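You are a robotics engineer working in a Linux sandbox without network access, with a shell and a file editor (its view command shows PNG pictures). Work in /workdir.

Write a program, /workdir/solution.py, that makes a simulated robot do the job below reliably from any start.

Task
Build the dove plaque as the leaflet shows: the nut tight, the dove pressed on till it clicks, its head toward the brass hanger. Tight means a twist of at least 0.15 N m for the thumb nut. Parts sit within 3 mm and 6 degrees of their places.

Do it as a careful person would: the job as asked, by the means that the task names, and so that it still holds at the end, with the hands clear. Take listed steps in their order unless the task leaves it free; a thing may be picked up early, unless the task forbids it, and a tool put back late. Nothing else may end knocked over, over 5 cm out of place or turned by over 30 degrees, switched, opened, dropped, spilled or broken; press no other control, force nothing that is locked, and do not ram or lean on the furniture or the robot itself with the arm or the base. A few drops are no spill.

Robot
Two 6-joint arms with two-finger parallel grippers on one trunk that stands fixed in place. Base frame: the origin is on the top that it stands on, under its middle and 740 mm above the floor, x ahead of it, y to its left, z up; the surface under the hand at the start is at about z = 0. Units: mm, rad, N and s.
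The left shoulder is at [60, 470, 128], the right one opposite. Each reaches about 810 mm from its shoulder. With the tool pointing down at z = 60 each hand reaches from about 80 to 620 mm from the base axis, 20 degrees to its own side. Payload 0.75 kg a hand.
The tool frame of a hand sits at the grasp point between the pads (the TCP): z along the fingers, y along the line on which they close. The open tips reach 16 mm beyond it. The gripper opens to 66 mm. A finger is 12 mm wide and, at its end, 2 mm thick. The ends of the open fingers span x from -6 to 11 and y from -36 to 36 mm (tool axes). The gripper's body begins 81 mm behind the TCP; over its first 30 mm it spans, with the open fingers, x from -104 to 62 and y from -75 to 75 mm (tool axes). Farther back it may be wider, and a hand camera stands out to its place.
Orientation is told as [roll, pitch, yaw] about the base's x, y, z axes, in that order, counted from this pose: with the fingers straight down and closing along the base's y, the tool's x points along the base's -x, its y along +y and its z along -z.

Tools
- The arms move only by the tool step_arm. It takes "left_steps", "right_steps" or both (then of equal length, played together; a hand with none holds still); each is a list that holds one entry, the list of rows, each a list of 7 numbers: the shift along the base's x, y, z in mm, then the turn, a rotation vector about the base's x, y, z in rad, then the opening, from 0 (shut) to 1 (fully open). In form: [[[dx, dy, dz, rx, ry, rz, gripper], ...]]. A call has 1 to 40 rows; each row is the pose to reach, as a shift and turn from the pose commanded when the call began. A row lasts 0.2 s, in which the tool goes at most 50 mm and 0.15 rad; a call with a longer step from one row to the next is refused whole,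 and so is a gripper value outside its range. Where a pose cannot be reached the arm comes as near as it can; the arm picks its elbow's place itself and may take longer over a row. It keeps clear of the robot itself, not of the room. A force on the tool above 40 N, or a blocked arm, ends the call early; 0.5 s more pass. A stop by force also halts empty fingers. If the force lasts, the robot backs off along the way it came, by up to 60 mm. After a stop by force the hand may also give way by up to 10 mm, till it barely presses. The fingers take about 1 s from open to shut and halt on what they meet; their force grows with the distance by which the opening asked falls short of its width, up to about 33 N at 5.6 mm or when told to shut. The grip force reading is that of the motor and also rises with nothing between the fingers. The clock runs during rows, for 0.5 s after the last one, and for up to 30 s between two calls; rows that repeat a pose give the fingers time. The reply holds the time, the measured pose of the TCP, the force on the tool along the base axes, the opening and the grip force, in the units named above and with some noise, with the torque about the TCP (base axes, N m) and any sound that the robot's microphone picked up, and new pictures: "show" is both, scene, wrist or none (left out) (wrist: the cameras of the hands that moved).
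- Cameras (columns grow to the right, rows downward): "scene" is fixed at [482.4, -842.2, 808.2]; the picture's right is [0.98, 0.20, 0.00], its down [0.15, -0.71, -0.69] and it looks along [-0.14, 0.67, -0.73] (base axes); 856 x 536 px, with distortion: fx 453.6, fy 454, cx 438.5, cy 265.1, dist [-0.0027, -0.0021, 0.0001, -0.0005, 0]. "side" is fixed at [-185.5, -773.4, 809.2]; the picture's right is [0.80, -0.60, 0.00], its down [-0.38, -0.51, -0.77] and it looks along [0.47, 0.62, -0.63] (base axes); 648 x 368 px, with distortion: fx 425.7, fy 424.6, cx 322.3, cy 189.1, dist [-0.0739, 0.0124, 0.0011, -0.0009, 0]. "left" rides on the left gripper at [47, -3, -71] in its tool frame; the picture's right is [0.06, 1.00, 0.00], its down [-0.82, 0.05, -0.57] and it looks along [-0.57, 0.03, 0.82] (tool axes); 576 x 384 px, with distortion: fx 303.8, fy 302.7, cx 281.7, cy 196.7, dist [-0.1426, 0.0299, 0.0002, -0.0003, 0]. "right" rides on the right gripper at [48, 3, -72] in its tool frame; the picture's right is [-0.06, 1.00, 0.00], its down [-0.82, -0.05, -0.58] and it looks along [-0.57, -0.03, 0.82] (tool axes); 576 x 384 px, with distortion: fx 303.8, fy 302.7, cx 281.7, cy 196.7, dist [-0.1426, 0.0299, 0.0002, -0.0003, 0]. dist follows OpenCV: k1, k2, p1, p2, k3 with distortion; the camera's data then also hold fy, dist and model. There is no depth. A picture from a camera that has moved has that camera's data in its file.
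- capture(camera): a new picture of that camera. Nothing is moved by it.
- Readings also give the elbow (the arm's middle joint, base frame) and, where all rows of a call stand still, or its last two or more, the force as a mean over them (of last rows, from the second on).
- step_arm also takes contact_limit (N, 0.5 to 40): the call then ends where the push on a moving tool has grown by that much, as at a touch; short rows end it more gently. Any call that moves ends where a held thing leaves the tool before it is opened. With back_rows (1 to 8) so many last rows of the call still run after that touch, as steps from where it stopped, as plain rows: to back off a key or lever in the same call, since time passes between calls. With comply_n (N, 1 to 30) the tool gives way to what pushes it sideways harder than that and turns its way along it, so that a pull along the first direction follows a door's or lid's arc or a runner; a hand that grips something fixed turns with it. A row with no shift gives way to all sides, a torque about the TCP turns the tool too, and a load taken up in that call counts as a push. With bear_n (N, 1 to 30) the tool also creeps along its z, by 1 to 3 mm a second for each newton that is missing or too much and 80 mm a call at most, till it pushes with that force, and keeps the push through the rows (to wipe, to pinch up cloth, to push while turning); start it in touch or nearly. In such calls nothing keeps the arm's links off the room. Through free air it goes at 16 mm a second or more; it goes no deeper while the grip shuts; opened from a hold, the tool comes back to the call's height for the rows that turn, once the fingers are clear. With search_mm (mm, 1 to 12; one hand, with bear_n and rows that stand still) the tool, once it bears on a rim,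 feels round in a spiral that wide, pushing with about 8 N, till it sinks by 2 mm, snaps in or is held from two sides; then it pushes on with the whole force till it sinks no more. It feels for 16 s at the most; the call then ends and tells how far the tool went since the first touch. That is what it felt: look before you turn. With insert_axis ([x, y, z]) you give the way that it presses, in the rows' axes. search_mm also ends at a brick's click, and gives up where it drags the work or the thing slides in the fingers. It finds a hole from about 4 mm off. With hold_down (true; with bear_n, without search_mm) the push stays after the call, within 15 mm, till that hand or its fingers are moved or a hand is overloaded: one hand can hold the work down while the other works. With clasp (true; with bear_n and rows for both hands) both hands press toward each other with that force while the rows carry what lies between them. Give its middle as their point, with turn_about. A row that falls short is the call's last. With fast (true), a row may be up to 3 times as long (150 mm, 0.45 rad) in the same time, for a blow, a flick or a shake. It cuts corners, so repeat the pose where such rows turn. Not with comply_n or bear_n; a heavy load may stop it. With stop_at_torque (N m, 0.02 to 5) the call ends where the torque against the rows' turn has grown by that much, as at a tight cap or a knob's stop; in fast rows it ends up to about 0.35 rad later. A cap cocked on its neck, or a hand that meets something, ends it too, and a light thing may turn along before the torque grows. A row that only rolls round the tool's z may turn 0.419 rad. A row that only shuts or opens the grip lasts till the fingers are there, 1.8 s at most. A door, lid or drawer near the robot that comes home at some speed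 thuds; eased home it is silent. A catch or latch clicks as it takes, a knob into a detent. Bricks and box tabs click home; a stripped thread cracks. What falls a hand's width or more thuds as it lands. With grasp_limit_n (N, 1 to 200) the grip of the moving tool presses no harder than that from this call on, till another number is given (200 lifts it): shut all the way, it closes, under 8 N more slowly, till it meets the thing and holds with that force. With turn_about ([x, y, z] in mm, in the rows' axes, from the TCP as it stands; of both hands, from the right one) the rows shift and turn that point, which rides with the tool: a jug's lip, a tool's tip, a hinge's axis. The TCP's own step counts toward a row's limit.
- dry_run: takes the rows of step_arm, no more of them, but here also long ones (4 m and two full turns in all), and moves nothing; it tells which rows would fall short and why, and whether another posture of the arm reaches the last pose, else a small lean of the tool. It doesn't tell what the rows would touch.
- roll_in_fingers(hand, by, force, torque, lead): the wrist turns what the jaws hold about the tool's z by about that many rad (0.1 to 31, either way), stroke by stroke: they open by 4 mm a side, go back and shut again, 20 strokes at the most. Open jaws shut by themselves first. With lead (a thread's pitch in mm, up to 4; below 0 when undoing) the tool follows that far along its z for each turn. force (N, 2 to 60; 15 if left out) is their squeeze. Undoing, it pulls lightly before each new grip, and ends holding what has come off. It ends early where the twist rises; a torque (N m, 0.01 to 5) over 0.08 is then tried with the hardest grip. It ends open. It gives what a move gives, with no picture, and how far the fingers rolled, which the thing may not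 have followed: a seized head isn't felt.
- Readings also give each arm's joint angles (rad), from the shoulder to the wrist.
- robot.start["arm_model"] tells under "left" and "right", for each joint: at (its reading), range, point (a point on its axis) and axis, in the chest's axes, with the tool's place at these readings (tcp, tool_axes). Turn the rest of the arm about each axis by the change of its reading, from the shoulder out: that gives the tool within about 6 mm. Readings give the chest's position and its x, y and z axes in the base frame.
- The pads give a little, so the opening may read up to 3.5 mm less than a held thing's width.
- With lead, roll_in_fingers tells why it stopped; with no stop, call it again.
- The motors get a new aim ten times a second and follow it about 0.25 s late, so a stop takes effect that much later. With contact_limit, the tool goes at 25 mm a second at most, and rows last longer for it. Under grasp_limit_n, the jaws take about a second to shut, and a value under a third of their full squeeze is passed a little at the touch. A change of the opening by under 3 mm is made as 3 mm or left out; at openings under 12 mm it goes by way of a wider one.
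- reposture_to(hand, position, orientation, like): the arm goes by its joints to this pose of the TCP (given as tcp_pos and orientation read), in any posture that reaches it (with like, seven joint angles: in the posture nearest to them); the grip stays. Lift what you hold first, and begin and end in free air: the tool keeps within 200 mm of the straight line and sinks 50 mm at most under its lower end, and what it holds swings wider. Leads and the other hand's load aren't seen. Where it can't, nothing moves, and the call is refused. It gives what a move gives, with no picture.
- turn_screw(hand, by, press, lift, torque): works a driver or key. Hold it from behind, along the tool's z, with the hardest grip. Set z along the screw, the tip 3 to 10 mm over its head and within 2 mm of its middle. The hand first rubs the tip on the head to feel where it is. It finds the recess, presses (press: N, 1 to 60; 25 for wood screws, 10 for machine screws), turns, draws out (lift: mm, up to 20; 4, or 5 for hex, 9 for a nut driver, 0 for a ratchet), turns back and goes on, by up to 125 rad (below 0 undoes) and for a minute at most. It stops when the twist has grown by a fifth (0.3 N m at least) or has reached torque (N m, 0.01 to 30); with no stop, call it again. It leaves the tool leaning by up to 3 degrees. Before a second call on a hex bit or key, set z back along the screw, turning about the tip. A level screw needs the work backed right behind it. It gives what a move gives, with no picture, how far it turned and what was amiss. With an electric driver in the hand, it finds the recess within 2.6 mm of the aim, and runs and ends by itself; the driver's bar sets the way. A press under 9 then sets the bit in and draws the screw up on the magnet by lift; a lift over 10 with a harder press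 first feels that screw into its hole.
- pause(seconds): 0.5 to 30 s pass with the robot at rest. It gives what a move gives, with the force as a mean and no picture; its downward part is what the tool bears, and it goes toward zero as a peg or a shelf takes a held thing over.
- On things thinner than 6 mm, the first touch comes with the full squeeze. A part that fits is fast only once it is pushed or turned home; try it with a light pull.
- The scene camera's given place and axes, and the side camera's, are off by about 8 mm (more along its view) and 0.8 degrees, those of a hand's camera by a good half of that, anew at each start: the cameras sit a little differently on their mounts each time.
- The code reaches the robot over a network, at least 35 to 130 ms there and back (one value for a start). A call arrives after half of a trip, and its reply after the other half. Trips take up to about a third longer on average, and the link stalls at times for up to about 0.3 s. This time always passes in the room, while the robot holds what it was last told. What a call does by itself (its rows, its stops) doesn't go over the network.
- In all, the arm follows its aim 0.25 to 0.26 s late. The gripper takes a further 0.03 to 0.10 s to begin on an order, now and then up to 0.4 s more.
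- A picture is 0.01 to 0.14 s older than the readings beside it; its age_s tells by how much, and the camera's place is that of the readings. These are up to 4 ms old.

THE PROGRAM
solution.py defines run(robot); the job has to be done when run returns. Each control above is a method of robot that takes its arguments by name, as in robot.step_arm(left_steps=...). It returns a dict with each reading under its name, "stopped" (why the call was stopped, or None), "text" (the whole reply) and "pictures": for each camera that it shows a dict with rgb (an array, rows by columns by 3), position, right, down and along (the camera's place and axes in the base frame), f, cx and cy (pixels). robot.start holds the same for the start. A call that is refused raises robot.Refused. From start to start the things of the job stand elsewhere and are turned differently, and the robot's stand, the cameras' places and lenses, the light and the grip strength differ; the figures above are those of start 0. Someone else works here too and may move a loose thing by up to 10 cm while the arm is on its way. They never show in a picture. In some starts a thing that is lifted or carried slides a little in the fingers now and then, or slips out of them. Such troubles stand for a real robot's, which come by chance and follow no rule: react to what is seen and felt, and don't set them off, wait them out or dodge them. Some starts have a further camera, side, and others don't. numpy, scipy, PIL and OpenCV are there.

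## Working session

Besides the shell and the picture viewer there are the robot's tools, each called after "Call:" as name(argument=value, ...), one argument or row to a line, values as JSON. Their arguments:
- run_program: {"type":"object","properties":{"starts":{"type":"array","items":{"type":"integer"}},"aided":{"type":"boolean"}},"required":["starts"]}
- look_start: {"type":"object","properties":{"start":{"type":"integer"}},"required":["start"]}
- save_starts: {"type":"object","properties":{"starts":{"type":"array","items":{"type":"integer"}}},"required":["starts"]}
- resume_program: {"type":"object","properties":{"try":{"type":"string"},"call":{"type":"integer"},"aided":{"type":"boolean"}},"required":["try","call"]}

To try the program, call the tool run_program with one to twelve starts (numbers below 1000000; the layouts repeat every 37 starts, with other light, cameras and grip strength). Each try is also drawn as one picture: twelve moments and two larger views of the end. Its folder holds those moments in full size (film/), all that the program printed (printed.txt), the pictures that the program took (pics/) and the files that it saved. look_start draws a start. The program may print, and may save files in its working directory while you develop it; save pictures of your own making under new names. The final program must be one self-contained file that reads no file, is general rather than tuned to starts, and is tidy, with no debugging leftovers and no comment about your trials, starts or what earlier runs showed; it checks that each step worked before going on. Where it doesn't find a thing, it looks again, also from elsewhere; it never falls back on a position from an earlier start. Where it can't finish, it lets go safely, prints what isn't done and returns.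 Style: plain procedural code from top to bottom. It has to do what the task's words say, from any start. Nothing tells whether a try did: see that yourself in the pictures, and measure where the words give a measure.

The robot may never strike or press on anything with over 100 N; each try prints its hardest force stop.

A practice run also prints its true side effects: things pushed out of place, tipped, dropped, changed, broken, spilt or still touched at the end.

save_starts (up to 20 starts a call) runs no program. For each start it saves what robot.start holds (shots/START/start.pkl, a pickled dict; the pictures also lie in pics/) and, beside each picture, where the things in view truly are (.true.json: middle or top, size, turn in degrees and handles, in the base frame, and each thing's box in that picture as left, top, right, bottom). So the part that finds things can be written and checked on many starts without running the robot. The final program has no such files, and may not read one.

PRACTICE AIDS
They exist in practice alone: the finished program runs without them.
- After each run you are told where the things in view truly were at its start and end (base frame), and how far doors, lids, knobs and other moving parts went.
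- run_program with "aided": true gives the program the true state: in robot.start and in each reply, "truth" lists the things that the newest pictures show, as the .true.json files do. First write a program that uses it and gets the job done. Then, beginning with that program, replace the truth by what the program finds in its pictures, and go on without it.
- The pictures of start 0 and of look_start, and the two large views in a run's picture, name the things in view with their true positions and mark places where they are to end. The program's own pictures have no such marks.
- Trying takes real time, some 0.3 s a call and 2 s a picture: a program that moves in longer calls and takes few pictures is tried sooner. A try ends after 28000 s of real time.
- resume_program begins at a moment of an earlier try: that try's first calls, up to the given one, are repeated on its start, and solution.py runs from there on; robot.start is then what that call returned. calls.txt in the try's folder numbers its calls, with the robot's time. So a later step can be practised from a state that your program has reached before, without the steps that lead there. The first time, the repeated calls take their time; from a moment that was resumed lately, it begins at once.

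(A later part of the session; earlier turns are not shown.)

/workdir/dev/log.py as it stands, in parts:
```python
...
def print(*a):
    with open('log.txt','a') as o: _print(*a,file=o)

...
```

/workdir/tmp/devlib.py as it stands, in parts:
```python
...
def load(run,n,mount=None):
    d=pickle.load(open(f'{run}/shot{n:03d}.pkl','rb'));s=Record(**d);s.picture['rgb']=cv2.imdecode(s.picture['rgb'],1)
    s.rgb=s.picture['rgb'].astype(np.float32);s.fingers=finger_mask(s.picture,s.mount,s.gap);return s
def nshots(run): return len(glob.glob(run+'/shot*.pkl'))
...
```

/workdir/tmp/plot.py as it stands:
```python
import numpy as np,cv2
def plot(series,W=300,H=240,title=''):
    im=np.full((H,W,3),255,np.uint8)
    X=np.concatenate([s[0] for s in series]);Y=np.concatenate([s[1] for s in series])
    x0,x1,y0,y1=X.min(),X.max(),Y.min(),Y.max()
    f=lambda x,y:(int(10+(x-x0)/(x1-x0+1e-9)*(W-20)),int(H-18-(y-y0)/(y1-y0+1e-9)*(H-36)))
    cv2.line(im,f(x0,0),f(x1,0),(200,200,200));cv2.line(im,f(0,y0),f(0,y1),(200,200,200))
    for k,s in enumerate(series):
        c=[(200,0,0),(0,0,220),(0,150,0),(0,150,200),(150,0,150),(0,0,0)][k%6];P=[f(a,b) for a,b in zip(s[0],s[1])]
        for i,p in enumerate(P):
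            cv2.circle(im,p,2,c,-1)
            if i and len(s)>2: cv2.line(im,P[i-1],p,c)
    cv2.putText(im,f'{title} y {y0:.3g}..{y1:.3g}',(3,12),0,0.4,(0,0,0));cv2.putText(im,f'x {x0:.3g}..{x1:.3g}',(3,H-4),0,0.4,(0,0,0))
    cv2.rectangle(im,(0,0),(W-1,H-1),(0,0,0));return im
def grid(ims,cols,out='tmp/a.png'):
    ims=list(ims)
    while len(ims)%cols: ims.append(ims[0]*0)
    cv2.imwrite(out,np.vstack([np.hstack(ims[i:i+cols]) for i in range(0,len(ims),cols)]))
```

```bash
cd /workdir && cat src/95_run.py && grep -n "def fit_askew" -A70 src/70_find.py
```

```text
# ---------------------------------------------------------------- the job

STEPS_WITHOUT_GAIN = 30
MISHAPS_WITHOUT_GAIN = 10


def undone(table):
    """What is left of the job, in words."""
    left = [f"{still_to_fit(table, kind)} x {kind} to be put on" for kind in KINDS if still_to_fit(table, kind)]
    return left + ([] if table.tight else ["the nut to be tightened"])


def free_hands(arms, table):
    """Lays down what the hands hold and lifts them clear."""
    for arm in arms:
        if is_holding(arm) and arm.held.kind == "plate":
            lay_down(arm, levelled(arm.tool @ arm.hold))
        elif is_holding(arm):
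            put_aside(arm, table)
        elif arm.held is not None or arm.grip == 0:
            table.known = table.known and arm.held is None
            ease(arm)
            let_go(arm)


def next_step(arms, table):
    """Does the next thing in the leaflet's order, after picking off what lies on other things.

    The rays are looked over when a set is complete and whenever they may have been disturbed.
    """
    free_hands(arms, table)
    if not table.known:
        survey(arms, table)
    elif any(height_of(thing) > 3 for thing in table.loose):
        put_aside(take(arms, table, max(table.loose, key=height_of)), table)
    elif not table.inspected and 0 < len(table.fitted) <= 12:
        inspect_rays(arms, table)
    elif still_to_fit(table, "long ray"):
        fit_ray(arms, table, "long ray")
    elif still_to_fit(table, "short ray"):
        fit_ray(arms, table, "short ray")
    elif still_to_fit(table, "disc"):
        slip_on(arms, table, "disc", DISC_SEAT, 70)
    elif still_to_fit(table, "nut"):
        slip_on(arms, table, "nut", THREAD_TOP, 0)
    elif not table.tight:
        tighten_nut(arms, table)
    else:
        fit_dove(arms, table)


def build(robot, arms, table):
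    """Goes on step by step, trying again after a mishap, for as long as the plaque grows."""
    most = steps = mishaps = 0
    while undone(table):
        checkpoint(arms, table)  # DEV
        try:
            next_step(arms, table)
        except (Mishap, robot.Refused) as mishap:
            print("MISHAP", mishap, "call", robot.calls)  # DEV
            mishaps += 1
            table.known, table.inspected = table.known and not isinstance(mishap, Lost), False
            if mishaps > MISHAPS_WITHOUT_GAIN:
                raise Unfinished(mishap) from mishap
        steps += 1
        if len(table.fitted) + table.tight > most:
            most, steps, mishaps = len(table.fitted) + table.tight, 0, 0
        elif steps > STEPS_WITHOUT_GAIN:
            raise Unfinished("the work does not get any further")


def withdraw(robot, arms, table):
    """Lets go of everything and takes both hands clear."""
    for _ in range(3):
        try:
            free_hands(arms, table)
            for arm in arms:
                park(arm, table)
            return
        except (Mishap, robot.Refused) as mishap:
            print("While taking the hands clear:", mishap)


def run(robot):
    robot = Spy(robot)  # DEV
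    arms = [new_arm(robot, hand) for hand in HANDS]
    arms[0].other, arms[1].other = arms[1], arms[0]
    table = Record(plate=np.eye(4), bench=np.eye(4), loose=[], fitted=[], outline=None, leaflet=None, surveys=0,
                   known=False, calibrated=False, inspected=True, tight=False)
    finish(robot, arms, table)  # DEV
def finish(robot, arms, table):  # DEV
    try:
        build(robot, arms, table)
        print("The plaque is built.")
    except Unfinished as reason:
        print(f"Stopped, because {reason}. Not done:", "; ".join(undone(table)) or "the dove's place is not confirmed")
    withdraw(robot, arms, table)
170:def fit_askew(shots, kind, frame):
171-    """Fits a thing that the first shot shows about at a pose, but that may lie on others or, if a ray, on its edge."""
172-    middle = middle_of(kind) + (0, 0, KINDS[kind][2])
173-    sight = shots[0].camera[:3, 3] - carry(frame, middle)
174-    guesses = [shifted(frame, sight / sight[2] * (z - carry(frame, middle_of(kind))[2])) for z in (0, 10, 20, 30)]
175-    on_edge = [levelled(guess, guess[2, 3] - 10) @ pose((0, 6 * side, 6.4), (0, -0.07, 0)) @ pose(turn=(side * np.pi / 2, 0, 0))
176-               for guess in guesses[1:] for side in (1, -1) if kind in RAYS]
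177-    fit = max((fit_part(shots, [], kind, guess, leash([4, 4, 4, 0.05, 0.1, 0.1], middle), (12, 8, 5, 3, 1.5))
178-               for guess in guesses[:3] + on_edge), key=lambda fit: fit.share * min(fit.count, 60))
179-    toned, shown = np.hstack([np.array([shot.maps[KINDS[kind][1]], 1 - shot.maps[FINGER]])
180-                              [:, render(shot, [(MODELS[kind], fit.frame)])[0] > 1] for shot in shots]).sum(axis=1)
181-    print("  askew", kind, shots[0].n, "share %.2f n %d tilt %.2f toned %.2f" % (fit.share, fit.count, tilt_of(fit.frame), toned / (shown + 1)), carry(fit.frame, middle_of(kind) + (0, 0, 6)), truth_near(fit.frame))  # DEV
182-    if tilt_of(fit.frame) > 1.2:
183-        axis = fit.frame @ pose((0, 0, RAY_HEIGHT / 2))
184-        fit.frame = levelled(axis, carry(axis, middle_of(kind))[2] - 11)
185-    return Record(kind=kind, frame=fit.frame, merit=fit.share * (fit.count > 30 and toned > (1.08 - fit.share) * shown))
186-
187-
188-def stray_places(shots, table, kind, centre, radius, step):
189-    """The places on the table where the shots show something unexplained that may be of this kind, the likeliest first."""
190-    return [frame for score, frame in likely_places(shots, kind, centre, radius, step, 6)
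191-            if score > 0.25 and has_room(table, circles(kind, frame).mean(axis=0)[None], -3)]
192-
193-
194-def find_stray(shots, table, kind, place):
195-    """Seeks a thing in any posture round a place, in what close shots from several sides leave unexplained."""
196-    found = []
197-    for first in range(len(shots)):
198-        if all(thing.merit < 0.85 for thing in found):
199-            ordered = shots[first:] + shots[:first]
200-            tried = [fit_askew(ordered, kind, frame) for frame in stray_places(ordered[:1], table, kind, place[:2, 3], 140, 2)[:4]]
201-            found += [thing for thing in tried if thing.merit > 0.6 and height_of(thing) > -5]
202-    return max(found, key=lambda thing: thing.merit, default=None)
203-
204-
205-def opened(mask, width):
206-    return cv2.morphologyEx(mask, cv2.MORPH_OPEN, cv2.getStructuringElement(cv2.MORPH_ELLIPSE, (width, width)))
207-
208-
209-def front_edge(points):
210-    """The straight edge of an outline that faces the robot, as a pose at its middle and its length."""
211-    def line_at(yaw):
212-        depths = turned(points, -yaw)[:, 0]
213-        fronts = depths.min() + np.arange(0, 140, 2)
214-        counts = (abs(depths - fronts[:, None]) < 4).sum(axis=1)
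215-        return counts.max(), yaw, fronts[counts.argmax()]
216-
217-    _, yaw, front = max(line_at(yaw) for yaw in np.radians(np.arange(-60, 60, 0.5)))
218-    depths, along = turned(points, -yaw).T
219-    along = along[abs(depths - front - 20) < 20]
220-    return flat(0, 0, yaw) @ pose((front, (along.min() + along.max()) / 2, 0)), np.ptp(along)
221-
222-
223-def map_table(shots, table):
224-    """Finds the table top's outline, and the leaflet as the largest thing on it beside the plate and the arms."""
225-    half, step = SURVEY_RADIUS // 4, 4
226-    corner = np.array(SURVEY_CENTRE) - half * step
227-
228-    def largest(mask):
229-        patches = cv2.findContours(mask, cv2.RETR_EXTERNAL, cv2.CHAIN_APPROX_NONE)[0]
230-        if not patches:
231-            raise Mishap("the table top and the leaflet were not made out")
232-        return max(patches, key=cv2.contourArea)
233-
234-    bare = opened((cv2.medianBlur(overhead(shots, TABLE, SURVEY_CENTRE, half, step, 0)[0], 3) > 0.4).astype(np.uint8), 5)
235-    hull = cv2.convexHull(largest(bare))
236-    table.outline = (hull * step + corner).astype(np.float32)
237-    for centre, radius in [(table.plate[:2, 3], 120)] + [(SHOULDER[hand][:2] - (80, 0), 240) for hand in HANDS]:
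238-        fill(bare, (ellipse(radius, radius) + centre - corner) / step, 1)
239-    covered = opened(cv2.fillConvexPoly(np.zeros_like(bare), hull, 1) & (1 - bare), 19)
240-    leaflet, width = front_edge(largest(covered)[:, 0] * step + corner)
```

```bash
cd /workdir && cat tmp/ex.py && python3 tmp/ex.py 2>&1 | tail -40; cat tmp/mt3.py; cat tmp/devlib.py
```

```text
exec(open('/workdir/tmp/devlib.py').read())
names='warm purple bright noise blur sat mount'.split()
def stats(s):
    red, green, blue = np.log(cv2.GaussianBlur(s.rgb, (0, 0), 0.7) + 6).transpose(2, 0, 1)
    warmth, purple = (red - blue) / 2, red + blue - 2 * green
    t = (abs(warmth - 0.31) < 0.22) & (abs(purple - 0.04) < 0.13) & (red > 3.8) & ~s.fingers
    t&=green<np.percentile(green[t],20)+0.4
    t=cv2.erode(t.astype(np.uint8),np.ones((5,5)))>0
    g=s.rgb[...,1];hp=g-cv2.GaussianBlur(g,(0,0),2)
    gr=lambda k:np.hypot(*np.gradient(cv2.GaussianBlur(g,(0,0),k)))
    a,b=gr(0.5),gr(2.5);m=(b>np.percentile(b,99))
    return [np.median(warmth[t]),np.median(purple[t]),np.median(g[t]),1.48*np.median(abs(hp[t]))/np.median(g[t])*100,1/np.percentile((a/b)[m],85),(s.rgb.max(2)>250).mean()*100]
R=[]
for st in range(2000,2140):
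    l=pickle.load(open(f'shots/{st}/start.pkl','rb'))
    for h in HANDS:
        arm=new_arm(Record(start=l),h);s=make_shot(arm,l['pictures'][h])
        R.append([st,h=='right']+stats(s)+[norm((inv(NOM[h])@arm.mount)[:3,3])])
R=np.array(R)
T=[]
for r in sorted(glob.glob('runs/045*')+glob.glob('runs/055*')+glob.glob('runs/056*')):
    for n in (0,1):
        s=load(r,n);T.append(stats(s)+[norm((inv(NOM[s.hand])@ck(r[5:],0)[0][n].mount)[:3,3])])
T=np.array(T)
for j,n in enumerate(names):
    o=np.argsort(R[:,2+j]);f=lambda i:'%d%s %.2f'%(R[i,0],'lr'[int(R[i,1])],R[i,2+j])
    print(n,'tested %.2f..%.2f'%(np.nanmin(T[:,j]),np.nanmax(T[:,j])),'| low',', '.join(map(f,o[:4])),'| high',', '.join(map(f,o[::-1][:5])))
warm tested 0.20..0.43 | low 2042l 0.16, 2108l 0.18, 2016l 0.20, 2103r 0.20 | high 2133r 0.46, 2021l 0.41, 2134l 0.40, 2129l 0.40, 2089l 0.40
purple tested -0.04..0.08 | low 2021l -0.05, 2042l -0.05, 2108l -0.04, 2089r -0.03 | high 2133r 0.11, 2128l 0.09, 2064l 0.09, 2005r 0.08, 2114r 0.08
bright tested 51.00..104.00 | low 2083l 52.00, 2021l 56.00, 2094l 60.00, 2058r 61.00 | high 2007l 122.00, 2049l 120.00, 2041r 119.00, 2063l 118.00, 2114l 118.00
noise tested 0.87..3.62 | low 2011r 0.65, 2006r 0.68, 2063r 0.73, 2025l 0.74 | high 2041l 3.46, 2139r 3.38, 2117l 3.32, 2000l 3.21, 2111r 3.19
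blur tested 0.29..0.46 | low 2018r 0.28, 2069l 0.28, 2030l 0.29, 2105l 0.29 | high 2104l 0.48, 2136r 0.48, 2081l 0.47, 2031r 0.47, 2018l 0.47
sat tested 0.00..10.95 | low 2000l 0.00, 2139r 0.00, 2006l 0.00, 2137r 0.00 | high 2114l 12.36, 2007l 11.32, 2049l 8.43, 2031l 8.26, 2109l 6.76
mount tested 0.73..13.11 | low 2113l 0.70, 2078r 1.30, 2070r 1.37, 2005r 1.46 | high 2094r 15.02, 2027r 13.45, 2105l 12.85, 2063r 12.76, 2072r 12.48
exec(open('/workdir/tmp/devlib.py').read())
import re,os
seen={}
for r in sorted(glob.glob('runs/0[3-9]*')):
    st=int(r.split('start')[1])
    if os.path.exists(r+'/ck0000.pkl') and len(glob.glob(r+'/ck*.pkl'))>1 and os.path.exists(r+'/shot015.pkl'): seen[st]=r
for st,r in sorted(seen.items()):
    c=int(sorted(glob.glob(r+'/ck*.pkl'))[1][-8:-4]);arms,table=ck(r[5:],c);A={a.hand:a for a in arms}
    st0=calls(r)[0][2]
    shots=[load(r,n) for n in range(2,16)]
    for s in shots: a=A[s.hand];s.camera=true_tool(a,s.joints)@a.mount
    old=six(table.leaflet),table.leaflet_width
    map_table(shots,table)
    tr=[t for s in shots for t in (s.truth or []) if 'leaf' in t['name']]
    print(st,'old',old[0][[0,1,5]],'%.0f'%old[1],'new',six(table.leaflet)[[0,1,5]],'%.0f'%table.leaflet_width,(carry(inv(table.leaflet),np.array(tr[0]['centre'],float))[:2],tr[0]['yaw'],tr[0]['size']) if tr else '', 'area %.2f'%(cv2.contourArea(table.outline)/1e6))
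import glob,pickle,time,sys
exec(''.join(open(f).read() for f in sorted(glob.glob('/workdir/src/*.py'))))
sys.path.insert(0,'/workdir/tmp')
from plot import plot,grid
np.set_printoptions(precision=2,suppress=True,linewidth=200)
_l=pickle.load(open('/workdir/shots/0/start.pkl','rb'));NOM={h:inv(tool_pose(h,read_joints(_l,h)))@camera_axes(_l['pictures'][h]) for h in HANDS}
def mkshot(pic,reply,h,mount=None):
    q=read_joints(reply,h);mount=NOM[h] if mount is None else mount
    s=Record(picture=pic,rgb=pic['rgb'].astype(np.float32),hand=h,joints=q,gap=reply[h+'_finger_gap'],maps=None)
    s.camera=tool_pose(h,q)@mount;s.fingers=finger_mask(pic,mount,s.gap);return s
def draw(shot,scene,idx,sc=1.0,crop=None,txt=''):
    im=cv2.resize(shot.picture['rgb'][...,::-1],None,fx=sc,fy=sc,interpolation=cv2.INTER_CUBIC).copy()
    c=cv2.findContours(shot.fingers.astype(np.uint8),cv2.RETR_LIST,cv2.CHAIN_APPROX_NONE)[0]
    cv2.polylines(im,[(x*sc).astype(np.int32) for x in c],False,(255,0,255))
    for i in idx:
        E=visible_edges(shot,scene,[i])
        if not len(E.points): continue
        uv,n=edge_pixels(shot,scene[i][1],E.points,E.ways);g,_,st=find_edges(E,scene[i][1],1.5);o=norm(g-uv,axis=1)
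        for p,a,b in zip(uv,o,st): cv2.circle(im,tuple(np.round((p+.5)*sc-.5).astype(int).tolist()),1 if sc>1.2 else 0,(0,255,0) if abs(a)<.9 and b>4.8 else (0,0,255),-1)
    if crop: im=im[int(crop[1]*sc):int(crop[3]*sc),int(crop[0]*sc):int(crop[2]*sc)].copy()
    cv2.putText(im,txt,(4,im.shape[0]-6),0,0.45,(0,255,255));return im
def true_pose(t):
    x,y,z=t['centre'];a=np.radians(t['yaw']);n=t['name']
    if n=='back plate': return flat(x,y,a+np.pi/2)@pose((-22,0,0))
    if n=='long ray': return flat(x,y,a)@pose((-53.5,0,0))
    if n=='short ray': return flat(x,y,a)@pose((-37.5,0,0))
    if n=='wooden dove': return flat(x,y,a+np.pi/2)@pose((2.3,0,0))
    return flat(x,y,a)
KIND={'back plate':'plate','long ray':'long ray','short ray':'short ray','clamp disc':'disc','thumb nut':'nut','wooden dove':'dove'}
def load(run,n,mount=None):
    d=pickle.load(open(f'{run}/shot{n:03d}.pkl','rb'));s=Record(**d);s.picture['rgb']=cv2.imdecode(s.picture['rgb'],1)
    s.rgb=s.picture['rgb'].astype(np.float32);s.fingers=finger_mask(s.picture,s.mount,s.gap);return s
def nshots(run): return len(glob.glob(run+'/shot*.pkl'))
from scipy.spatial import cKDTree
def allpts(model): return np.vstack([np.insert(p.points,2,z,axis=1) for p in model for z in (p.top,p.bottom)])
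def bundle(make,x,shots,frames,sp,spread=[30]*3+[.1]*3,iters=3,reach=1.5,names=None):
    x=np.array(x,float);x0=x.copy();sp=np.broadcast_to(sp,x.shape);pri=list(frames)
    for it in range(iters):
        m=make(x);A=allpts(m);tree=cKDTree(A);dA=[]
        for j in range(len(x)):
            d=np.zeros(len(x));d[j]=1e-6;B=allpts(make(x+d))
            if len(B)!=len(A): d=-d;B=allpts(make(x+d))
            dA.append((B-A)/d[j])
        H=np.diag(1/sp**2);g=(x-x0)/sp**2;rs=[];sh=[]
        for i,s in enumerate(shots):
            f=fit_thing(s,[(m,pri[i])],[0],leash(spread),(4,3,reach));frames[i]=F=f.frame;sh.append(f.share)
            P,W,C=visible_edges(s,[(m,F)],[0])
            if len(P)<20: continue
            uv,n=edge_pixels(s.picture,F,P,W);o,st=find_edges(yellowness(s) if m[0].tone==GOLD else s.rgb,uv,n,C,reach);idx=tree.query(P)[1]
            w=ramp(st,3,9)/(1+(o/(0.4*reach))**2)**2
            Jx=np.array([((project(s.picture,carry(F,P+1e-3*d[idx]))-uv)*n).sum(1)*1e3 for d in dA]).T
            Jf=np.array([((project(s.picture,carry(F@from_six(d),P))-uv)*n).sum(1)*1e5 for d in np.eye(6)*1e-5]).T
            S=np.diag(1/np.array(spread,float)**2);Hff=Jf.T@(Jf*w[:,None])+S;Hxf=Jx.T@(Jf*w[:,None]);gf=-Jf.T@(w*o)+S@six(inv(pri[i])@F)
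            H+=Jx.T@(Jx*w[:,None])-Hxf@np.linalg.solve(Hff,Hxf.T);g+=-Jx.T@(w*o)-Hxf@np.linalg.solve(Hff,gf);rs.append(np.sqrt((w*o*o).sum()/w.sum()))
        x-=np.linalg.solve(H,g)
    print('rms %.2f share %.2f'%(np.mean(rs),np.mean(sh)))
    if names: print(' '.join(f'{n}={v:.2f}({s:.2f})' for n,v,s in zip(names,x,np.sqrt(np.diag(inv(H))))))
    return x
def calls(run):
    out=[]
    with open(run+'/calls.pkl','rb') as f:
        while True:
            try: out.append(pickle.load(f))
            except EOFError: return out
def track(run,h):
    C=calls(run);T=tool_pose(h,read_joints(C[0][2],h));out=[(0,joint_angles(h,T),read_joints(C[0][2],h),C[0][2],0)]
    for i,(n,kw,r) in enumerate(C):
        if h+'_steps' not in kw or n!='step_arm': continue
        row=kw[h+'_steps'][0][-1];T=T.copy();T[:3,3]+=row[:3];T[:3,:3]=pose(turn=row[3:6])[:3,:3]@T[:3,:3]
        if r['stopped']: T=tool_pose(h,read_joints(r,h))
        out.append((i,joint_angles(h,T),read_joints(r,h),r,len(kw[h+'_steps'][0])))
    return out
def cload(run,n):
    s=load(run,n);S,E,M=pickle.load(open(run+'/cal.pkl','rb'))[s.hand];s.cam0=s.camera;s.camera=S@tool_pose(s.hand,s.joints+E)@M;return s
K6=np.array([1,1,1,1e3,1e3,1e3])
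def sends(run):
    out=[]
    with open(run+'/sends.pkl','rb') as f:
        while True:
            try: x=pickle.load(f);out.append(Record(**dict(zip('fn fn2 hand call q0 l0 q1 l1 ways'.split(),x))))
            except EOFError: return out
import io
def ck(run,c=None):
    f=sorted(glob.glob(f'runs/{run}/ck*.pkl'))[-1] if c is None else f'runs/{run}/ck{c:04d}.pkl'
    class U(pickle.Unpickler):
        def persistent_load(s,p): return Record(calls=0) if p=='robot' else Record
    return U(open(f,'rb')).load()[:2]
```

```bash
cd /workdir && sed -n 1,69p src/40_vision.py && grep -n "def new_arm" -A22 src/50_arms.py && cat dev/log.py
```

```text
# ---------------------------------------------------------------- pictures

# A finger's outline as the hand camera sees it, in tool axes with y counted from the pad's face:
# its near edge, the corners of its tip and its far edge.
FINGER_EDGES = np.array([[(14.36, 14.9, -14.0), (8.3, 2.05, 16.0)], [(8.3, 0.25, 16.2), (-1.3, 0.0, 15.75)],
                         [(-1.3, 0.0, 15.75), (-15.7, 3.96, -24.0)]])
FINGER_COVER = np.array([(30, 70, -42), (23, 30, -38), (19, 19, -28), (15.2, 14.9, -14), (12.2, 8.5, 1), (9.3, 2, 17),
                         (9.3, -0.6, 17), (-1.8, -0.8, 17), (-8.5, 1.2, -4), (-15.7, 3.2, -24), (-24, 4, -50),
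                         (-24, 3, -80), (0, 70, -80), (25, 70, -60)])


def project(picture, points):
    """The pixels of points given in the camera's axes."""
    k1, k2, p1, p2, k3 = picture["dist"]
    depth = np.maximum(points[..., 2], 5.0)
    x, y = np.clip(points[..., 0] / depth, -3, 3), np.clip(points[..., 1] / depth, -3, 3)
    r2 = x * x + y * y
    gain = 1 + r2 * (k1 + r2 * (k2 + r2 * k3))
    return np.stack([picture["f"] * (x * gain + 2 * p1 * x * y + p2 * (r2 + 2 * x * x)) + picture["cx"],
                     picture["fy"] * (y * gain + p1 * (r2 + 2 * y * y) + 2 * p2 * x * y) + picture["cy"]], -1)


def pixels_of(shot, frame, points):
    """The pixels of points given in the axes of a pose."""
    return project(shot.picture, carry(inv(shot.camera) @ frame, points))


def sample(image, pixels, outside=0, smooth=True):
    """The image's values at a table of pixels."""
    pixels = pixels.astype(np.float32)
    return cv2.remap(image, pixels[..., 0], pixels[..., 1], cv2.INTER_LINEAR if smooth else cv2.INTER_NEAREST,
                     borderValue=(outside,) * 4)


def fill(image, pixels, value):
    cv2.fillPoly(image, [np.round(pixels * 16).astype(np.int32)], value, shift=4)


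def camera_axes(picture):
    """The camera's pose as a picture tells it."""
    left, _, right = np.linalg.svd(np.array([picture["right"], picture["down"], picture["along"]]).T)
    result = pose(picture["position"])
    result[:3, :3] = left @ right
    return result


def finger_mask(picture, mount, gap):
    mask = np.zeros(picture["rgb"].shape[:2], np.uint8)
    outline = np.vstack([np.linspace(a, b, 4, endpoint=False)
                         for a, b in zip(FINGER_COVER, np.roll(FINGER_COVER, -1, axis=0))])
    for side in (1, -1):
        fill(mask, project(picture, carry(inv(mount), (outline + (0, gap / 2, 0)) * (1, side, 1))), 1)
    return mask > 0


def ramp(values, zero, one):
    return np.clip((values - zero) / (one - zero), 0, 1)


def altered(record, **changes):
    return Record(**{**vars(record), **changes})


def yellowness(shot):
    """The picture as a measure from 0 to 1 that is high on gold, whatever it mirrors and also where it glints."""
    red, green, blue = np.log(shot.rgb + 20).transpose(2, 0, 1)
    return np.minimum(ramp(2 * green - red - blue, 0.1, 0.5) + ramp(shot.rgb[..., 1], 205, 245), 1)


169:def new_arm(robot, hand):
170-    picture = robot.start["pictures"][hand]
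171-    arm = Record(robot=robot, hand=hand, errors=np.zeros(6), stand=np.eye(4), ways=np.zeros(6), grip=1.0, held=None,
172-                 heard="")
173-    take_readings(arm, robot.start)
174-    arm.lead = trail(arm, arm.joints, arm.ways)
175-    arm.mount = inv(tool_pose(hand, arm.joints)) @ camera_axes(picture)
176-    arm.mount = find_mount(make_shot(arm, picture), arm.mount)
177-    return arm
178-
179-

import pickle, os, time
np.set_printoptions(precision=2,suppress=True,linewidth=200)
DEV=Record(n=0,truth={},robot=None)
class Spy:
    def __init__(s,robot):
        s.r=robot;s.start=robot.start;s.Refused=robot.Refused;s.note(robot.start);s.calls=0
        with open('calls.pkl','wb') as o: pickle.dump(('start',{},{k:v for k,v in s.start.items() if k not in('pictures','truth')}),o)
    def note(s,reply):
        if 'truth' in reply and reply.get('pictures'): DEV.truth=reply['truth']
    def __getattr__(s,name):
        def f(**kw):
            r=getattr(s.r,name)(**kw);s.calls+=1;s.note(r)
            with open('calls.pkl','ab') as o: pickle.dump((name,kw,{k:v for k,v in r.items() if k not in('pictures','truth')}),o)
            if r.get('stopped'): print('  [call',s.calls,name,'STOPPED:',r['stopped'],']')
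            return r
        return f
_make_shot=make_shot
def make_shot(arm,picture):
    s=_make_shot(arm,picture);s.n=DEV.n;DEV.n+=1
    d=dict(vars(s));d.pop('rgb');d.pop('fingers');d.pop('arm');d['hand']=arm.hand;d['hold']=getattr(arm,'hold',None);d['held']=arm.held and arm.held.kind;t=getattr(DEV,'table',None);d['plate']=t and t.plate;d['fitted']=t and [(x.kind,x.seat) for x in t.fitted];p=dict(picture);p['rgb']=cv2.imencode('.png',p['rgb'])[1];d['picture']=p
    d['mount']=arm.mount;d['truth']=DEV.truth;d['tag']=getattr(DEV,'tag',None);d['call']=getattr(arm.robot,'calls',0)
    pickle.dump(d,open(f'shot{s.n:03d}.pkl','wb'))
    return s
def true_pose(t):
    x,y,z=t['centre'];a=np.radians(t['yaw']);n=t['name']
    if n=='back plate': return flat(x,y,a+np.pi/2)@pose((-22,0,0))
    if n=='long ray': return flat(x,y,a)@pose((-53.5,0,0))
    if n=='short ray': return flat(x,y,a)@pose((-37.5,0,0))
    if n=='wooden dove': return flat(x,y,a+np.pi/2)@pose((2.3,0,0))
    return flat(x,y,a)
KIND={'back plate':'plate','long ray':'long ray','short ray':'short ray','clamp disc':'disc','thumb nut':'nut','wooden dove':'dove'}

_print=print
def print(*a):
    with open('log.txt','a') as o: _print(*a,file=o)

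K6=np.array([1,1,1,1e3,1e3,1e3])
import sys,io,glob,types
class _P(pickle.Pickler):
    def persistent_id(s,o): return 'robot' if isinstance(o,Spy) else 'Record' if o is Record else None
def checkpoint(arms,table):
    DEV.table=table;c=arms[0].robot.calls
    with open(f'ck{c:04d}.pkl','wb') as f: _P(f).dump((arms,table,DEV.n))
    print('CK',c,len(table.fitted),'t',max(a.reply['clock'] for a in arms))
_run=run
def run(robot):
    if robot.start.get('clock',1)==0: return _run(robot)
    robot=Spy(robot)
    class U(pickle.Unpickler):
        def persistent_load(s,p): return robot if p=='robot' else Record
    arms,table,DEV.n=U(io.BytesIO(RESUME[1])).load();robot.calls=RESUME[0];DEV.table=table
    finish(robot,arms,table)
_finish=finish
def finish(robot,arms,table):
    try: _finish(robot,arms,table)
    except Exception:
        import traceback;print('CRASH',traceback.format_exc()[-1500:])
def truth_near(frame,x=40):
    T=DEV.truth
    if not T: return ''
    p=carry(frame,(x,0,0));t=min(T,key=lambda t:norm(np.array(t['centre'])-p));o=f"TRUE {t['name'][:5]} z {t['centre'][2]} tilt {t.get('tilt')}"
    for b in T:
        if b['name']=='back plate': o+=' r %.1f'%norm(np.array(t['centre'][:2])-true_pose(b)[:2,3])
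    return o
_send=send
def send(arm,commands,**o):
    a=(arm.joints.copy(),arm.lead.copy());_send(arm,commands,**o)
    with open('sends.pkl','ab') as f: pickle.dump((sys._getframe(1).f_code.co_name,sys._getframe(2).f_code.co_name,arm.hand,arm.robot.calls,*a,arm.joints.copy(),arm.lead.copy(),arm.ways.copy()),f)
def truth_of(kind):
    T=DEV.truth
    if not T: return ''
    o='';P=[b for b in T if b['name']=='back plate']
    for t in T:
        if KIND.get(t['name'])==kind and P:
            P=true_pose(P[0]);o=f"TRUE z {t['foot_top_z']} tilt {t['tilt']} plateyaw {np.degrees(yaw_of(P)):.0f} rel {six(inv(P)@true_pose(t))[[0,1,5]]*(1,1,57.3)}"
    return o
```

```bash
cd /workdir && grep -n "def make_shot" -A16 src/50_arms.py; grep -n "\.rgb" src/*.py; cat > tmp/wb.py <<'E'
exec(open('/workdir/tmp/devlib.py').read())
def med(s):
    red, green, blue = np.log(cv2.GaussianBlur(s.rgb, (0, 0), 0.7) + 6).transpose(2, 0, 1)
    warmth, purple = (red - blue) / 2, red + blue - 2 * green
    t = (abs(warmth - 0.31) < 0.24) & (abs(purple - 0.03) < 0.16) & (red > 3.8) & ~s.fingers
    if t.sum()<3000: return None
    t&=green<np.percentile(green[t],20)+0.4
    return np.median(warmth[t]),np.median(purple[t]),np.median(green[t]),t.mean()
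for r in sorted(glob.glob('runs/064*')):
    N=nshots(r);R={'left':[],'right':[]}
    for n in [0,1]+list(range(2,N,max(1,N//40))):
        s=load(r,n);m=med(s)
        if m: R[s.hand].append(m)
    for h in R:
        a=np.array(R[h]);print(r[-4:],h[0],len(a),'first',a[0],'p10',np.percentile(a,10,axis=0)[:3],'p50',np.median(a,axis=0)[:3],'p90',np.percentile(a,90,axis=0)[:3])
E
python3 tmp/wb.py
```

```text
159:def make_shot(arm, picture):
160-    """A picture from the arm's camera with all that is known about it."""
161-    return Record(picture=picture, rgb=picture["rgb"].astype(np.float32), arm=arm, joints=arm.joints, gap=arm.gap,
162-                  camera=arm.tool @ arm.mount, fingers=finger_mask(picture, arm.mount, arm.gap), maps=None)
163-
164-
165-def look(arm):
166-    return make_shot(arm, arm.robot.capture(camera=arm.hand)["pictures"][arm.hand])
167-
168-
169-def new_arm(robot, hand):
170-    picture = robot.start["pictures"][hand]
171-    arm = Record(robot=robot, hand=hand, errors=np.zeros(6), stand=np.eye(4), ways=np.zeros(6), grip=1.0, held=None,
172-                 heard="")
173-    take_readings(arm, robot.start)
174-    arm.lead = trail(arm, arm.joints, arm.ways)
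175-    arm.mount = inv(tool_pose(hand, arm.joints)) @ camera_axes(picture)
src/40_vision.py:66:    red, green, blue = np.log(shot.rgb + 20).transpose(2, 0, 1)
src/40_vision.py:67:    return np.minimum(ramp(2 * green - red - blue, 0.1, 0.5) + ramp(shot.rgb[..., 1], 205, 245), 1)
src/40_vision.py:73:        red, green, blue = np.log(cv2.GaussianBlur(shot.rgb, (0, 0), 0.7) + 6).transpose(2, 0, 1)
src/40_vision.py:173:    profiles = sample(edges.shot.rgb, pixels[:, None] + normals[:, None] * steps[:, None])
src/40_vision.py:249:    frame, brightened = inv(nominal), altered(shot, rgb=20 * np.sqrt(shot.rgb), camera=np.eye(4))
src/40_vision.py:251:    light = cv2.GaussianBlur(np.log(shot.rgb.max(axis=2) + 15), (0, 0), 2)
src/70_find.py:25:    paleness = sample(shot.rgb[..., 2] / (shot.rgb[..., 0] + 5), pixels)
2007 l 21 first [0.25 0.06 4.81 0.36] p10 [0.21 0.06 4.65] p50 [0.26 0.06 4.76] p90 [0.28 0.07 4.92]
2007 r 26 first [0.25 0.06 4.77 0.39] p10 [0.19 0.06 4.52] p50 [0.25 0.06 4.71] p90 [0.27 0.07 4.98]
2018 l 22 first [0.32 0.05 4.61 0.48] p10 [0.27 0.04 4.35] p50 [0.32 0.05 4.6 ] p90 [0.33 0.05 4.82]
2018 r 32 first [0.31 0.05 4.7  0.4 ] p10 [0.26 0.04 4.31] p50 [0.31 0.05 4.5 ] p90 [0.35 0.05 4.76]
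2021 l 23 first [ 0.42 -0.06  4.01  0.23] p10 [ 0.31 -0.07  3.93] p50 [ 0.4  -0.06  4.34] p90 [ 0.44 -0.05  4.76]
2021 r 25 first [ 0.37 -0.01  4.36  0.32] p10 [ 0.35 -0.02  4.15] p50 [ 0.37 -0.01  4.37] p90 [ 0.39 -0.01  4.54]
2041 l 23 first [0.39 0.05 4.31 0.21] p10 [0.25 0.03 4.29] p50 [0.34 0.04 4.72] p90 [0.39 0.06 5.11]
2041 r 23 first [0.3  0.06 4.83 0.37] p10 [0.29 0.05 4.37] p50 [0.31 0.06 4.69] p90 [0.34 0.08 4.93]
2042 l 24 first [ 0.14 -0.04  4.63  0.22] p10 [ 0.11 -0.06  4.36] p50 [ 0.16 -0.05  4.62] p90 [ 0.19 -0.04  4.94]
2042 r 20 first [0.27 0.02 4.5  0.31] p10 [0.22 0.01 4.37] p50 [0.27 0.02 4.52] p90 [0.29 0.04 5.01]
2083 l 22 first [ 0.34 -0.    4.04  0.36] p10 [ 0.28 -0.02  3.96] p50 [ 0.34 -0.01  4.27] p90 [ 0.36 -0.    4.62]
2083 r 28 first [ 0.33 -0.01  4.56  0.38] p10 [ 0.31 -0.03  4.16] p50 [ 0.35 -0.02  4.38] p90 [ 0.36 -0.01  4.58]
2094 l 20 first [0.34 0.04 4.2  0.25] p10 [0.31 0.02 4.18] p50 [0.33 0.03 4.32] p90 [0.35 0.04 4.52]
2094 r 31 first [0.29 0.04 4.45 0.24] p10 [0.23 0.02 4.23] p50 [0.3  0.03 4.43] p90 [0.32 0.04 4.94]
2104 l 19 first [0.35 0.   4.45 0.5 ] p10 [ 0.26 -0.    4.33] p50 [0.33 0.01 4.45] p90 [0.35 0.02 4.66]
2104 r 31 first [0.31 0.03 4.43 0.34] p10 [0.25 0.03 4.35] p50 [0.31 0.03 4.47] p90 [0.33 0.05 4.73]
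2108 l 18 first [ 0.19 -0.05  4.62  0.46] p10 [ 0.13 -0.06  4.28] p50 [ 0.2  -0.05  4.55] p90 [ 0.22 -0.04  4.84]
2108 r 28 first [0.31 0.03 4.5  0.36] p10 [0.24 0.02 4.36] p50 [0.31 0.02 4.5 ] p90 [0.32 0.03 4.72]
2114 l 25 first [0.29 0.04 4.8  0.34] p10 [0.26 0.03 4.48] p50 [0.29 0.04 4.66] p90 [0.31 0.05 4.93]
2114 r 28 first [0.23 0.08 4.39 0.27] p10 [0.25 0.06 4.27] p50 [0.28 0.07 4.47] p90 [0.3  0.08 4.65]
2133 l 18 first [0.35 0.03 4.41 0.27] p10 [0.27 0.01 4.06] p50 [0.36 0.02 4.38] p90 [0.38 0.03 4.75]
2133 r 26 first [0.46 0.1  4.44 0.37] p10 [0.41 0.08 4.24] p50 [0.45 0.1  4.45] p90 [0.48 0.11 4.82]
2136 l 23 first [0.3  0.02 4.55 0.5 ] p10 [0.25 0.   4.27] p50 [0.31 0.01 4.51] p90 [0.33 0.02 4.71]
2136 r 27 first [0.31 0.02 4.47 0.41] p10 [0.24 0.01 4.33] p50 [0.3  0.02 4.47] p90 [0.32 0.03 4.69]
```

```bash
cd /workdir && sed -n 1,168p src/70_find.py; sed -n 240,333p src/70_find.py
```

```text
# ---------------------------------------------------------------- finding the things

SURVEY_CENTRE, SURVEY_RADIUS = (300, 0), 700
RAYS = ("long ray", "short ray")


def plate_scene(table, frame=np.eye(4)):
    """The plate at a pose, with what has been put on it."""
    return [(MODELS["plate"], frame)] + [(MODELS[thing.kind], frame @ thing.seat) for thing in table.fitted]


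def fit_plate(shot, table, frame, spread, reaches, others=()):
    """Fits the plate by its own edges and, once the disc hides its teeth, by those of the plainer things on it."""
    scene = plate_scene(table, frame)
    helpers = [number for number, thing in enumerate(table.fitted, 1) if thing.kind != "long ray" and len(table.fitted) > 12]
    return fit_thing([shot], scene + list(others), [0] + helpers, leash(spread), reaches, riders=range(len(scene)))


def stripes_agree(shot, frame):
    """Whether the stripes that should be white at this pose of the plate are paler than the others."""
    points = [[carry(flat(0, 0, k * SLOT_ANGLE), (r, 0, PLATE_TOP)) for r in range(63, 90, 3)] for k in range(12)]
    pixels = pixels_of(shot, frame, points)
    maps = colour_maps(shot)
    shown = 1 - sample(np.maximum(maps[FINGER], maps[BLUE]), pixels, outside=1) + 1e-6
    paleness = sample(shot.rgb[..., 2] / (shot.rgb[..., 0] + 5), pixels)
    return np.average(paleness[::2], weights=shown[::2]) >= np.average(paleness[1::2], weights=shown[1::2])


def see_plate(shot, table, others=(), rough=False):
    """Fits the plate in a shot, searching round its last place if need be. Its yaw is told within a sixth of a turn."""
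    spread = [30, 30, 30, 0.1, 0.1, 0.1] if rough else [10, 10, 3, 0.01, 0.01, 0.1]

    def fits():
        if not rough:
            yield fit_plate(shot, table, table.plate, spread, (7, 5, 3, 1.5), others)
        yaws = yaw_of(table.plate) + np.radians(np.arange(-15, 15, 3))
        for _, frame in search([shot], plate_scene(table), BLUE, PLATE_TOP, table.plate[:2, 3], 130, yaws, 2, (0, 12))[:3]:
            if not stripes_agree(shot, frame):
                frame = frame @ flat(0, 0, np.copysign(SLOT_ANGLE, yaw_of(inv(frame) @ table.plate)))
            yield fit_plate(shot, table, frame, spread, (7, 7, 7, 5, 3, 1.5), others)

    passable = []
    for fit in fits():
        if fit.count > 60 and fit.share > (0.7 if rough else 0.55):
            passable.append(fit)
            if fit.share > 0.75:
                break
    return max(passable, key=lambda fit: fit.share, default=None)


def watch_plate(shot, table, others=()):
    """Notes where a shot shows the plate; gives its pose with the height and tilt that the arm's errors lend it."""
    fit = see_plate(shot, table, others=others)
    if fit is None:
        raise Lost("the back plate is not where it was")
    print("  plate", shot.n, "share %.2f n %d" % (fit.share, fit.count), six(inv(table.plate) @ fit.frame) * K6)  # DEV
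    table.plate = levelled(fit.frame)
    return fit.frame


def plate_views(arm, table):
    """Looks at the plate from many sides; gives the readings and the fit of each view."""
    views = []
    for roll, distance, lean in ((-2.4, 260, 0), (-1.2, 380, 0.55), (0, 430, 0.55), (1.2, 380, 0.55), (2.9, 400, 1.1),
                                 (2.4, 240, 0), (0, 260, 0)):
        tool = view_pose(arm, table, table.plate[:3, 3], distance, roll, lean)
        if tool is not None:
            travel(arm, table, tool)
            shot = look(arm)
            fit = see_plate(shot, table, rough=True)
            if fit:
                table.plate = levelled(fit.frame)
                views.append((arm, shot.joints, altered(fit, frame=inv(shot.camera) @ fit.frame)))
    return views


def corrected(arm, values):
    """An arm's stand, joint errors and camera mount, changed by 17 numbers."""
    stand = pose(SHOULDER[arm.hand] + values[12:15], (*values[15:17], 0)) @ pose(-SHOULDER[arm.hand])
    return stand, values[:6], arm.mount @ from_six(values[6:12])


def calibrate(arms, table):
    """Finds how each arm's readings are off from views of the plate, which lies level on the table."""
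    views = [view for arm in arms for view in plate_views(arm, table)]
    slack = np.diag([0.3 ** 2] * 3 + [0.0015 ** 2] * 3)
    weights = [np.linalg.cholesky(inv(0.5 * inv(fit.information + 1e-6 * np.eye(6)) + slack)).T for _, _, fit in views]
    own = [0.025, 0.015, 0.015, 0.04, 0.03, 0.04] + [0.8] * 3 + [0.006] * 3 + [4, 4, 3, 0.006, 0.006]
    spread = np.array(own + own + [50, 50, 0.2])

    def misses(scaled):
        values = scaled * spread
        plate = table.plate @ flat(*values[34:])
        changes = {arm.hand: corrected(arm, part) for arm, part in zip(arms, values[:34].reshape(2, 17))}
        result = [scaled]
        for (arm, joints, fit), weight in zip(views, weights):
            stand, errors, mount = changes[arm.hand]
            result.append(weight @ six(inv(stand @ tool_pose(arm.hand, joints + errors) @ mount @ fit.frame) @ plate))
        return np.concatenate(result)

    solution = least_squares(misses, np.zeros(len(spread)))
    values = solution.x * spread
    print("calibration", len(views), "cost %.1f" % solution.cost, norm(solution.fun[37:].reshape(-1, 6), axis=1))  # DEV
    if solution.cost > 12 * len(views) or min(sum(view[0] is arm for view in views) for arm in arms) < 4:
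        raise Mishap("the views of the plate do not agree")
    table.plate, table.calibrated = table.plate @ flat(*values[34:]), True
    for arm, part in zip(arms, values[:34].reshape(2, 17)):
        arm.stand, arm.errors, arm.mount = corrected(arm, part)
        take_readings(arm, arm.reply)


# For each kind of loose thing: how many there are, its tone, the height of its face and in how many turns it is sought.
KINDS = {"long ray": (6, GOLD, 10, 48), "short ray": (6, WHITE, 10, 40), "disc": (1, RED, 5, 1), "nut": (1, GOLD, 8, 1),
         "dove": (1, WHITE, 7, 40)}
LYING = leash([10, 10, 1, 0.005, 0.005, 0.2])


def best_views(shots, kind, frame):
    """The shots that show a place best, three at most."""
    outline = np.insert(MODELS[kind][0].corners, 2, 8, axis=1)
    shown = [1 - sample(colour_maps(shot)[FINGER], pixels_of(shot, frame, [outline]), 1).mean() for shot in shots]
    merit = np.array([share ** 3 * sharpness(shot, frame[:3, 3]) for shot, share in zip(shots, shown)])
    return [shots[index] for index in np.argsort(-merit)[:3] if merit[index] >= 0.3 * merit.max()]


def likely_places(shots, kind, centre, radius, step, height=0):
    """Where the shots have the tone and about the shape of a thing that lies at that height, as (score, pose)."""
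    _, tone, z, turns = KINDS[kind]
    yaws = np.arange(turns) * 2 * np.pi / turns
    places = search(shots, [(MODELS[kind], np.eye(4))], tone, z + height, centre, radius, yaws, step, (3, 12))
    return [(score, raised(frame, height)) for score, frame in places]


def sightings(shots, kind):
    """Where things of a kind seem to lie flat on the table, each with a merit of 1 at best."""
    for score, frame in likely_places(shots, kind, SURVEY_CENTRE, SURVEY_RADIUS, 3)[:3 * KINDS[kind][0] + 5]:
        fits = [fit_part([shot], [], kind, frame, LYING) for shot in best_views(shots, kind, frame)]
        yield Record(kind=kind, frame=max(fits, key=lambda fit: fit.count).frame,
                     merit=(score + np.mean([fit.share for fit in fits])) / 2)


def middle_of(kind):
    return np.array([np.mean(FOOTPRINTS[kind], axis=0)[0], 0, 0])


def height_of(thing):
    return carry(thing.frame, middle_of(thing.kind))[2]


def unexplained(shots, table, kind, sought=None):
    """The shots with the tone of a kind only where something shows that no known thing but the sought one accounts for.

    Known things that may look like that kind count as mostly hiding what lies on them.
    """
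    tone = KINDS[kind][1]
    scene = plate_scene(table, table.plate) + [(MODELS[thing.kind], thing.frame) for thing in table.loose if thing is not sought]
    scene += [(MODELS["hanger"][:1], table.plate @ flat(0, 0, k * SLOT_ANGLE)) for k in range(0, 12, 2)]
    result = []
    for shot in shots:
        maps, (labels, tones, _) = colour_maps(shot), render(shot, scene)
        alike, covered = (cv2.dilate(mask.astype(np.float32), np.ones((5, 5)))
                          for mask in (np.isin(tones[labels], (tone, GOLD, WHITE)), labels > 0))
        toned = yellowness(shot) ** 2 if tone == GOLD else maps[tone]
        anything = np.maximum(maps[tone], maps[NOT_TABLE] - maps[FINGER] - maps[BLUE] - maps[RED])
        result.append(altered(shot, maps={**maps, tone: np.where(covered, toned, anything) * (1 - alike),
                                          FINGER: np.maximum(maps[FINGER], 0.7 * alike)}))
    return result

    leaflet, width = front_edge(largest(covered)[:, 0] * step + corner)
    if not 350 < width < 600:
        raise Mishap("the leaflet was not made out")
    table.leaflet, table.leaflet_width = leaflet, width


def still_to_fit(table, kind):
    return KINDS[kind][0] - sum(thing.kind == kind for thing in table.fitted)


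def on_plate(table):
    return [Record(kind=thing.kind, frame=table.plate @ thing.seat) for thing in table.fitted]


def missing(table, loose):
    """The kinds of which fewer are loose than are still to be fitted."""
    return [kind for kind in KINDS if sum(thing.kind == kind for thing in loose) < still_to_fit(table, kind)]


def list_loose(shots, table):
    """The clear sightings on the table top that do not overlap, no more of a kind than are still to be fitted.

    Long rays have the first claim, since part of one looks much like a short ray.
    """
    built, loose = [Record(kind="plate", frame=table.plate)] + on_plate(table), []
    found = [thing for kind in missing(table, []) for thing in sightings(shots, kind) if thing.merit > 0.8]
    for thing in sorted(found, key=lambda thing: -thing.merit - 0.1 * (thing.kind == "long ray")):
        footprint = circles(thing.kind, thing.frame)
        if (thing.kind in missing(table, loose) and has_room(table, footprint.mean(axis=0)[None], -10)
                and not in_the_way(loose + built, footprint, -7)):
            loose.append(thing)
    return loose


def look_round(arm, table):
    """Shots of the arm's side of the table from high by its own foot; each survey takes them from other places."""
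    turn = 0.3 * np.sin(2.0 * table.surveys)
    views = [(bearing, 1.0) for bearing in (0.0, 0.55, 1.1, 1.6)] + [(bearing, 0.55) for bearing in (1.7, 0.9, 0.2)]
    shots = []
    arm.grip = 1.0
    for bearing, lean in views:
        tool = polar(arm, inward(arm) * (bearing + turn), 275, 310) @ pose(turn=(0, -lean, 0)) @ DOWN @ flat(0, 0, 2.85)
        if can_take(arm, table, tool):
            travel(arm, table, tool)
            shots.append(look(arm))
    return shots


def look_closely(arms, table, place):
    """Shots of a place from three sides."""
    arm = min(arms, key=lambda arm: reach_of(arm, place))
    for roll_angle in (-1.8, 0, 1.8):
        tool = view_pose(arm, table, levelled(place)[:3, 3], 300, roll_angle, 0)
        if tool is not None:
            travel(arm, table, tool)
            yield look(arm)


def seek_strays(arms, table, shots, kind):
    """Goes to look at what the shots leave unexplained, and then at the plate, while something of a kind is missing."""
    places = []
    for frame in stray_places(unexplained(shots, table, kind), table, kind, SURVEY_CENTRE, SURVEY_RADIUS, 3):
        if all(apart(frame @ pose(middle_of(kind)), place) > 70 for place in places):
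            places.append(frame @ pose(middle_of(kind)))
    for place in places[:4] + [table.plate]:
        if kind in missing(table, table.loose):
            close = list(look_closely(arms, table, place))
            while strays := list(filter(None, (find_stray(unexplained(close, table, other), table, other, place)
                                               for other in missing(table, table.loose)))):
                table.loose.append(max(strays, key=lambda thing: thing.merit))


def survey(arms, table):
    """Looks over the whole table for the plate and for all that is still to be fitted."""
    shots = [shot for arm in arms for shot in look_round(arm, table)]
    table.surveys += 1
    places = search(shots, plate_scene(table), BLUE, PLATE_TOP, SURVEY_CENTRE, 400, [yaw_of(table.plate)], 4, (40, 70))
    if not places:
        raise Mishap("the back plate was not found")
    table.plate = places[0][1]
    if table.calibrated:
        watch_plate(best_views(shots, "plate", table.plate)[0], table)
    else:
        calibrate(arms, table)
        for shot in shots:
            shot.camera = true_tool(shot.arm, shot.joints) @ shot.arm.mount
    map_table(shots, table)
    table.loose = list_loose(shots, table)
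    print("survey", [(t.kind[:4], round(float(t.merit), 2)) for t in table.loose], six(table.leaflet), missing(table, table.loose))  # DEV
    for kind in missing(table, table.loose):
        seek_strays(arms, table, shots, kind)
    table.known = True
```

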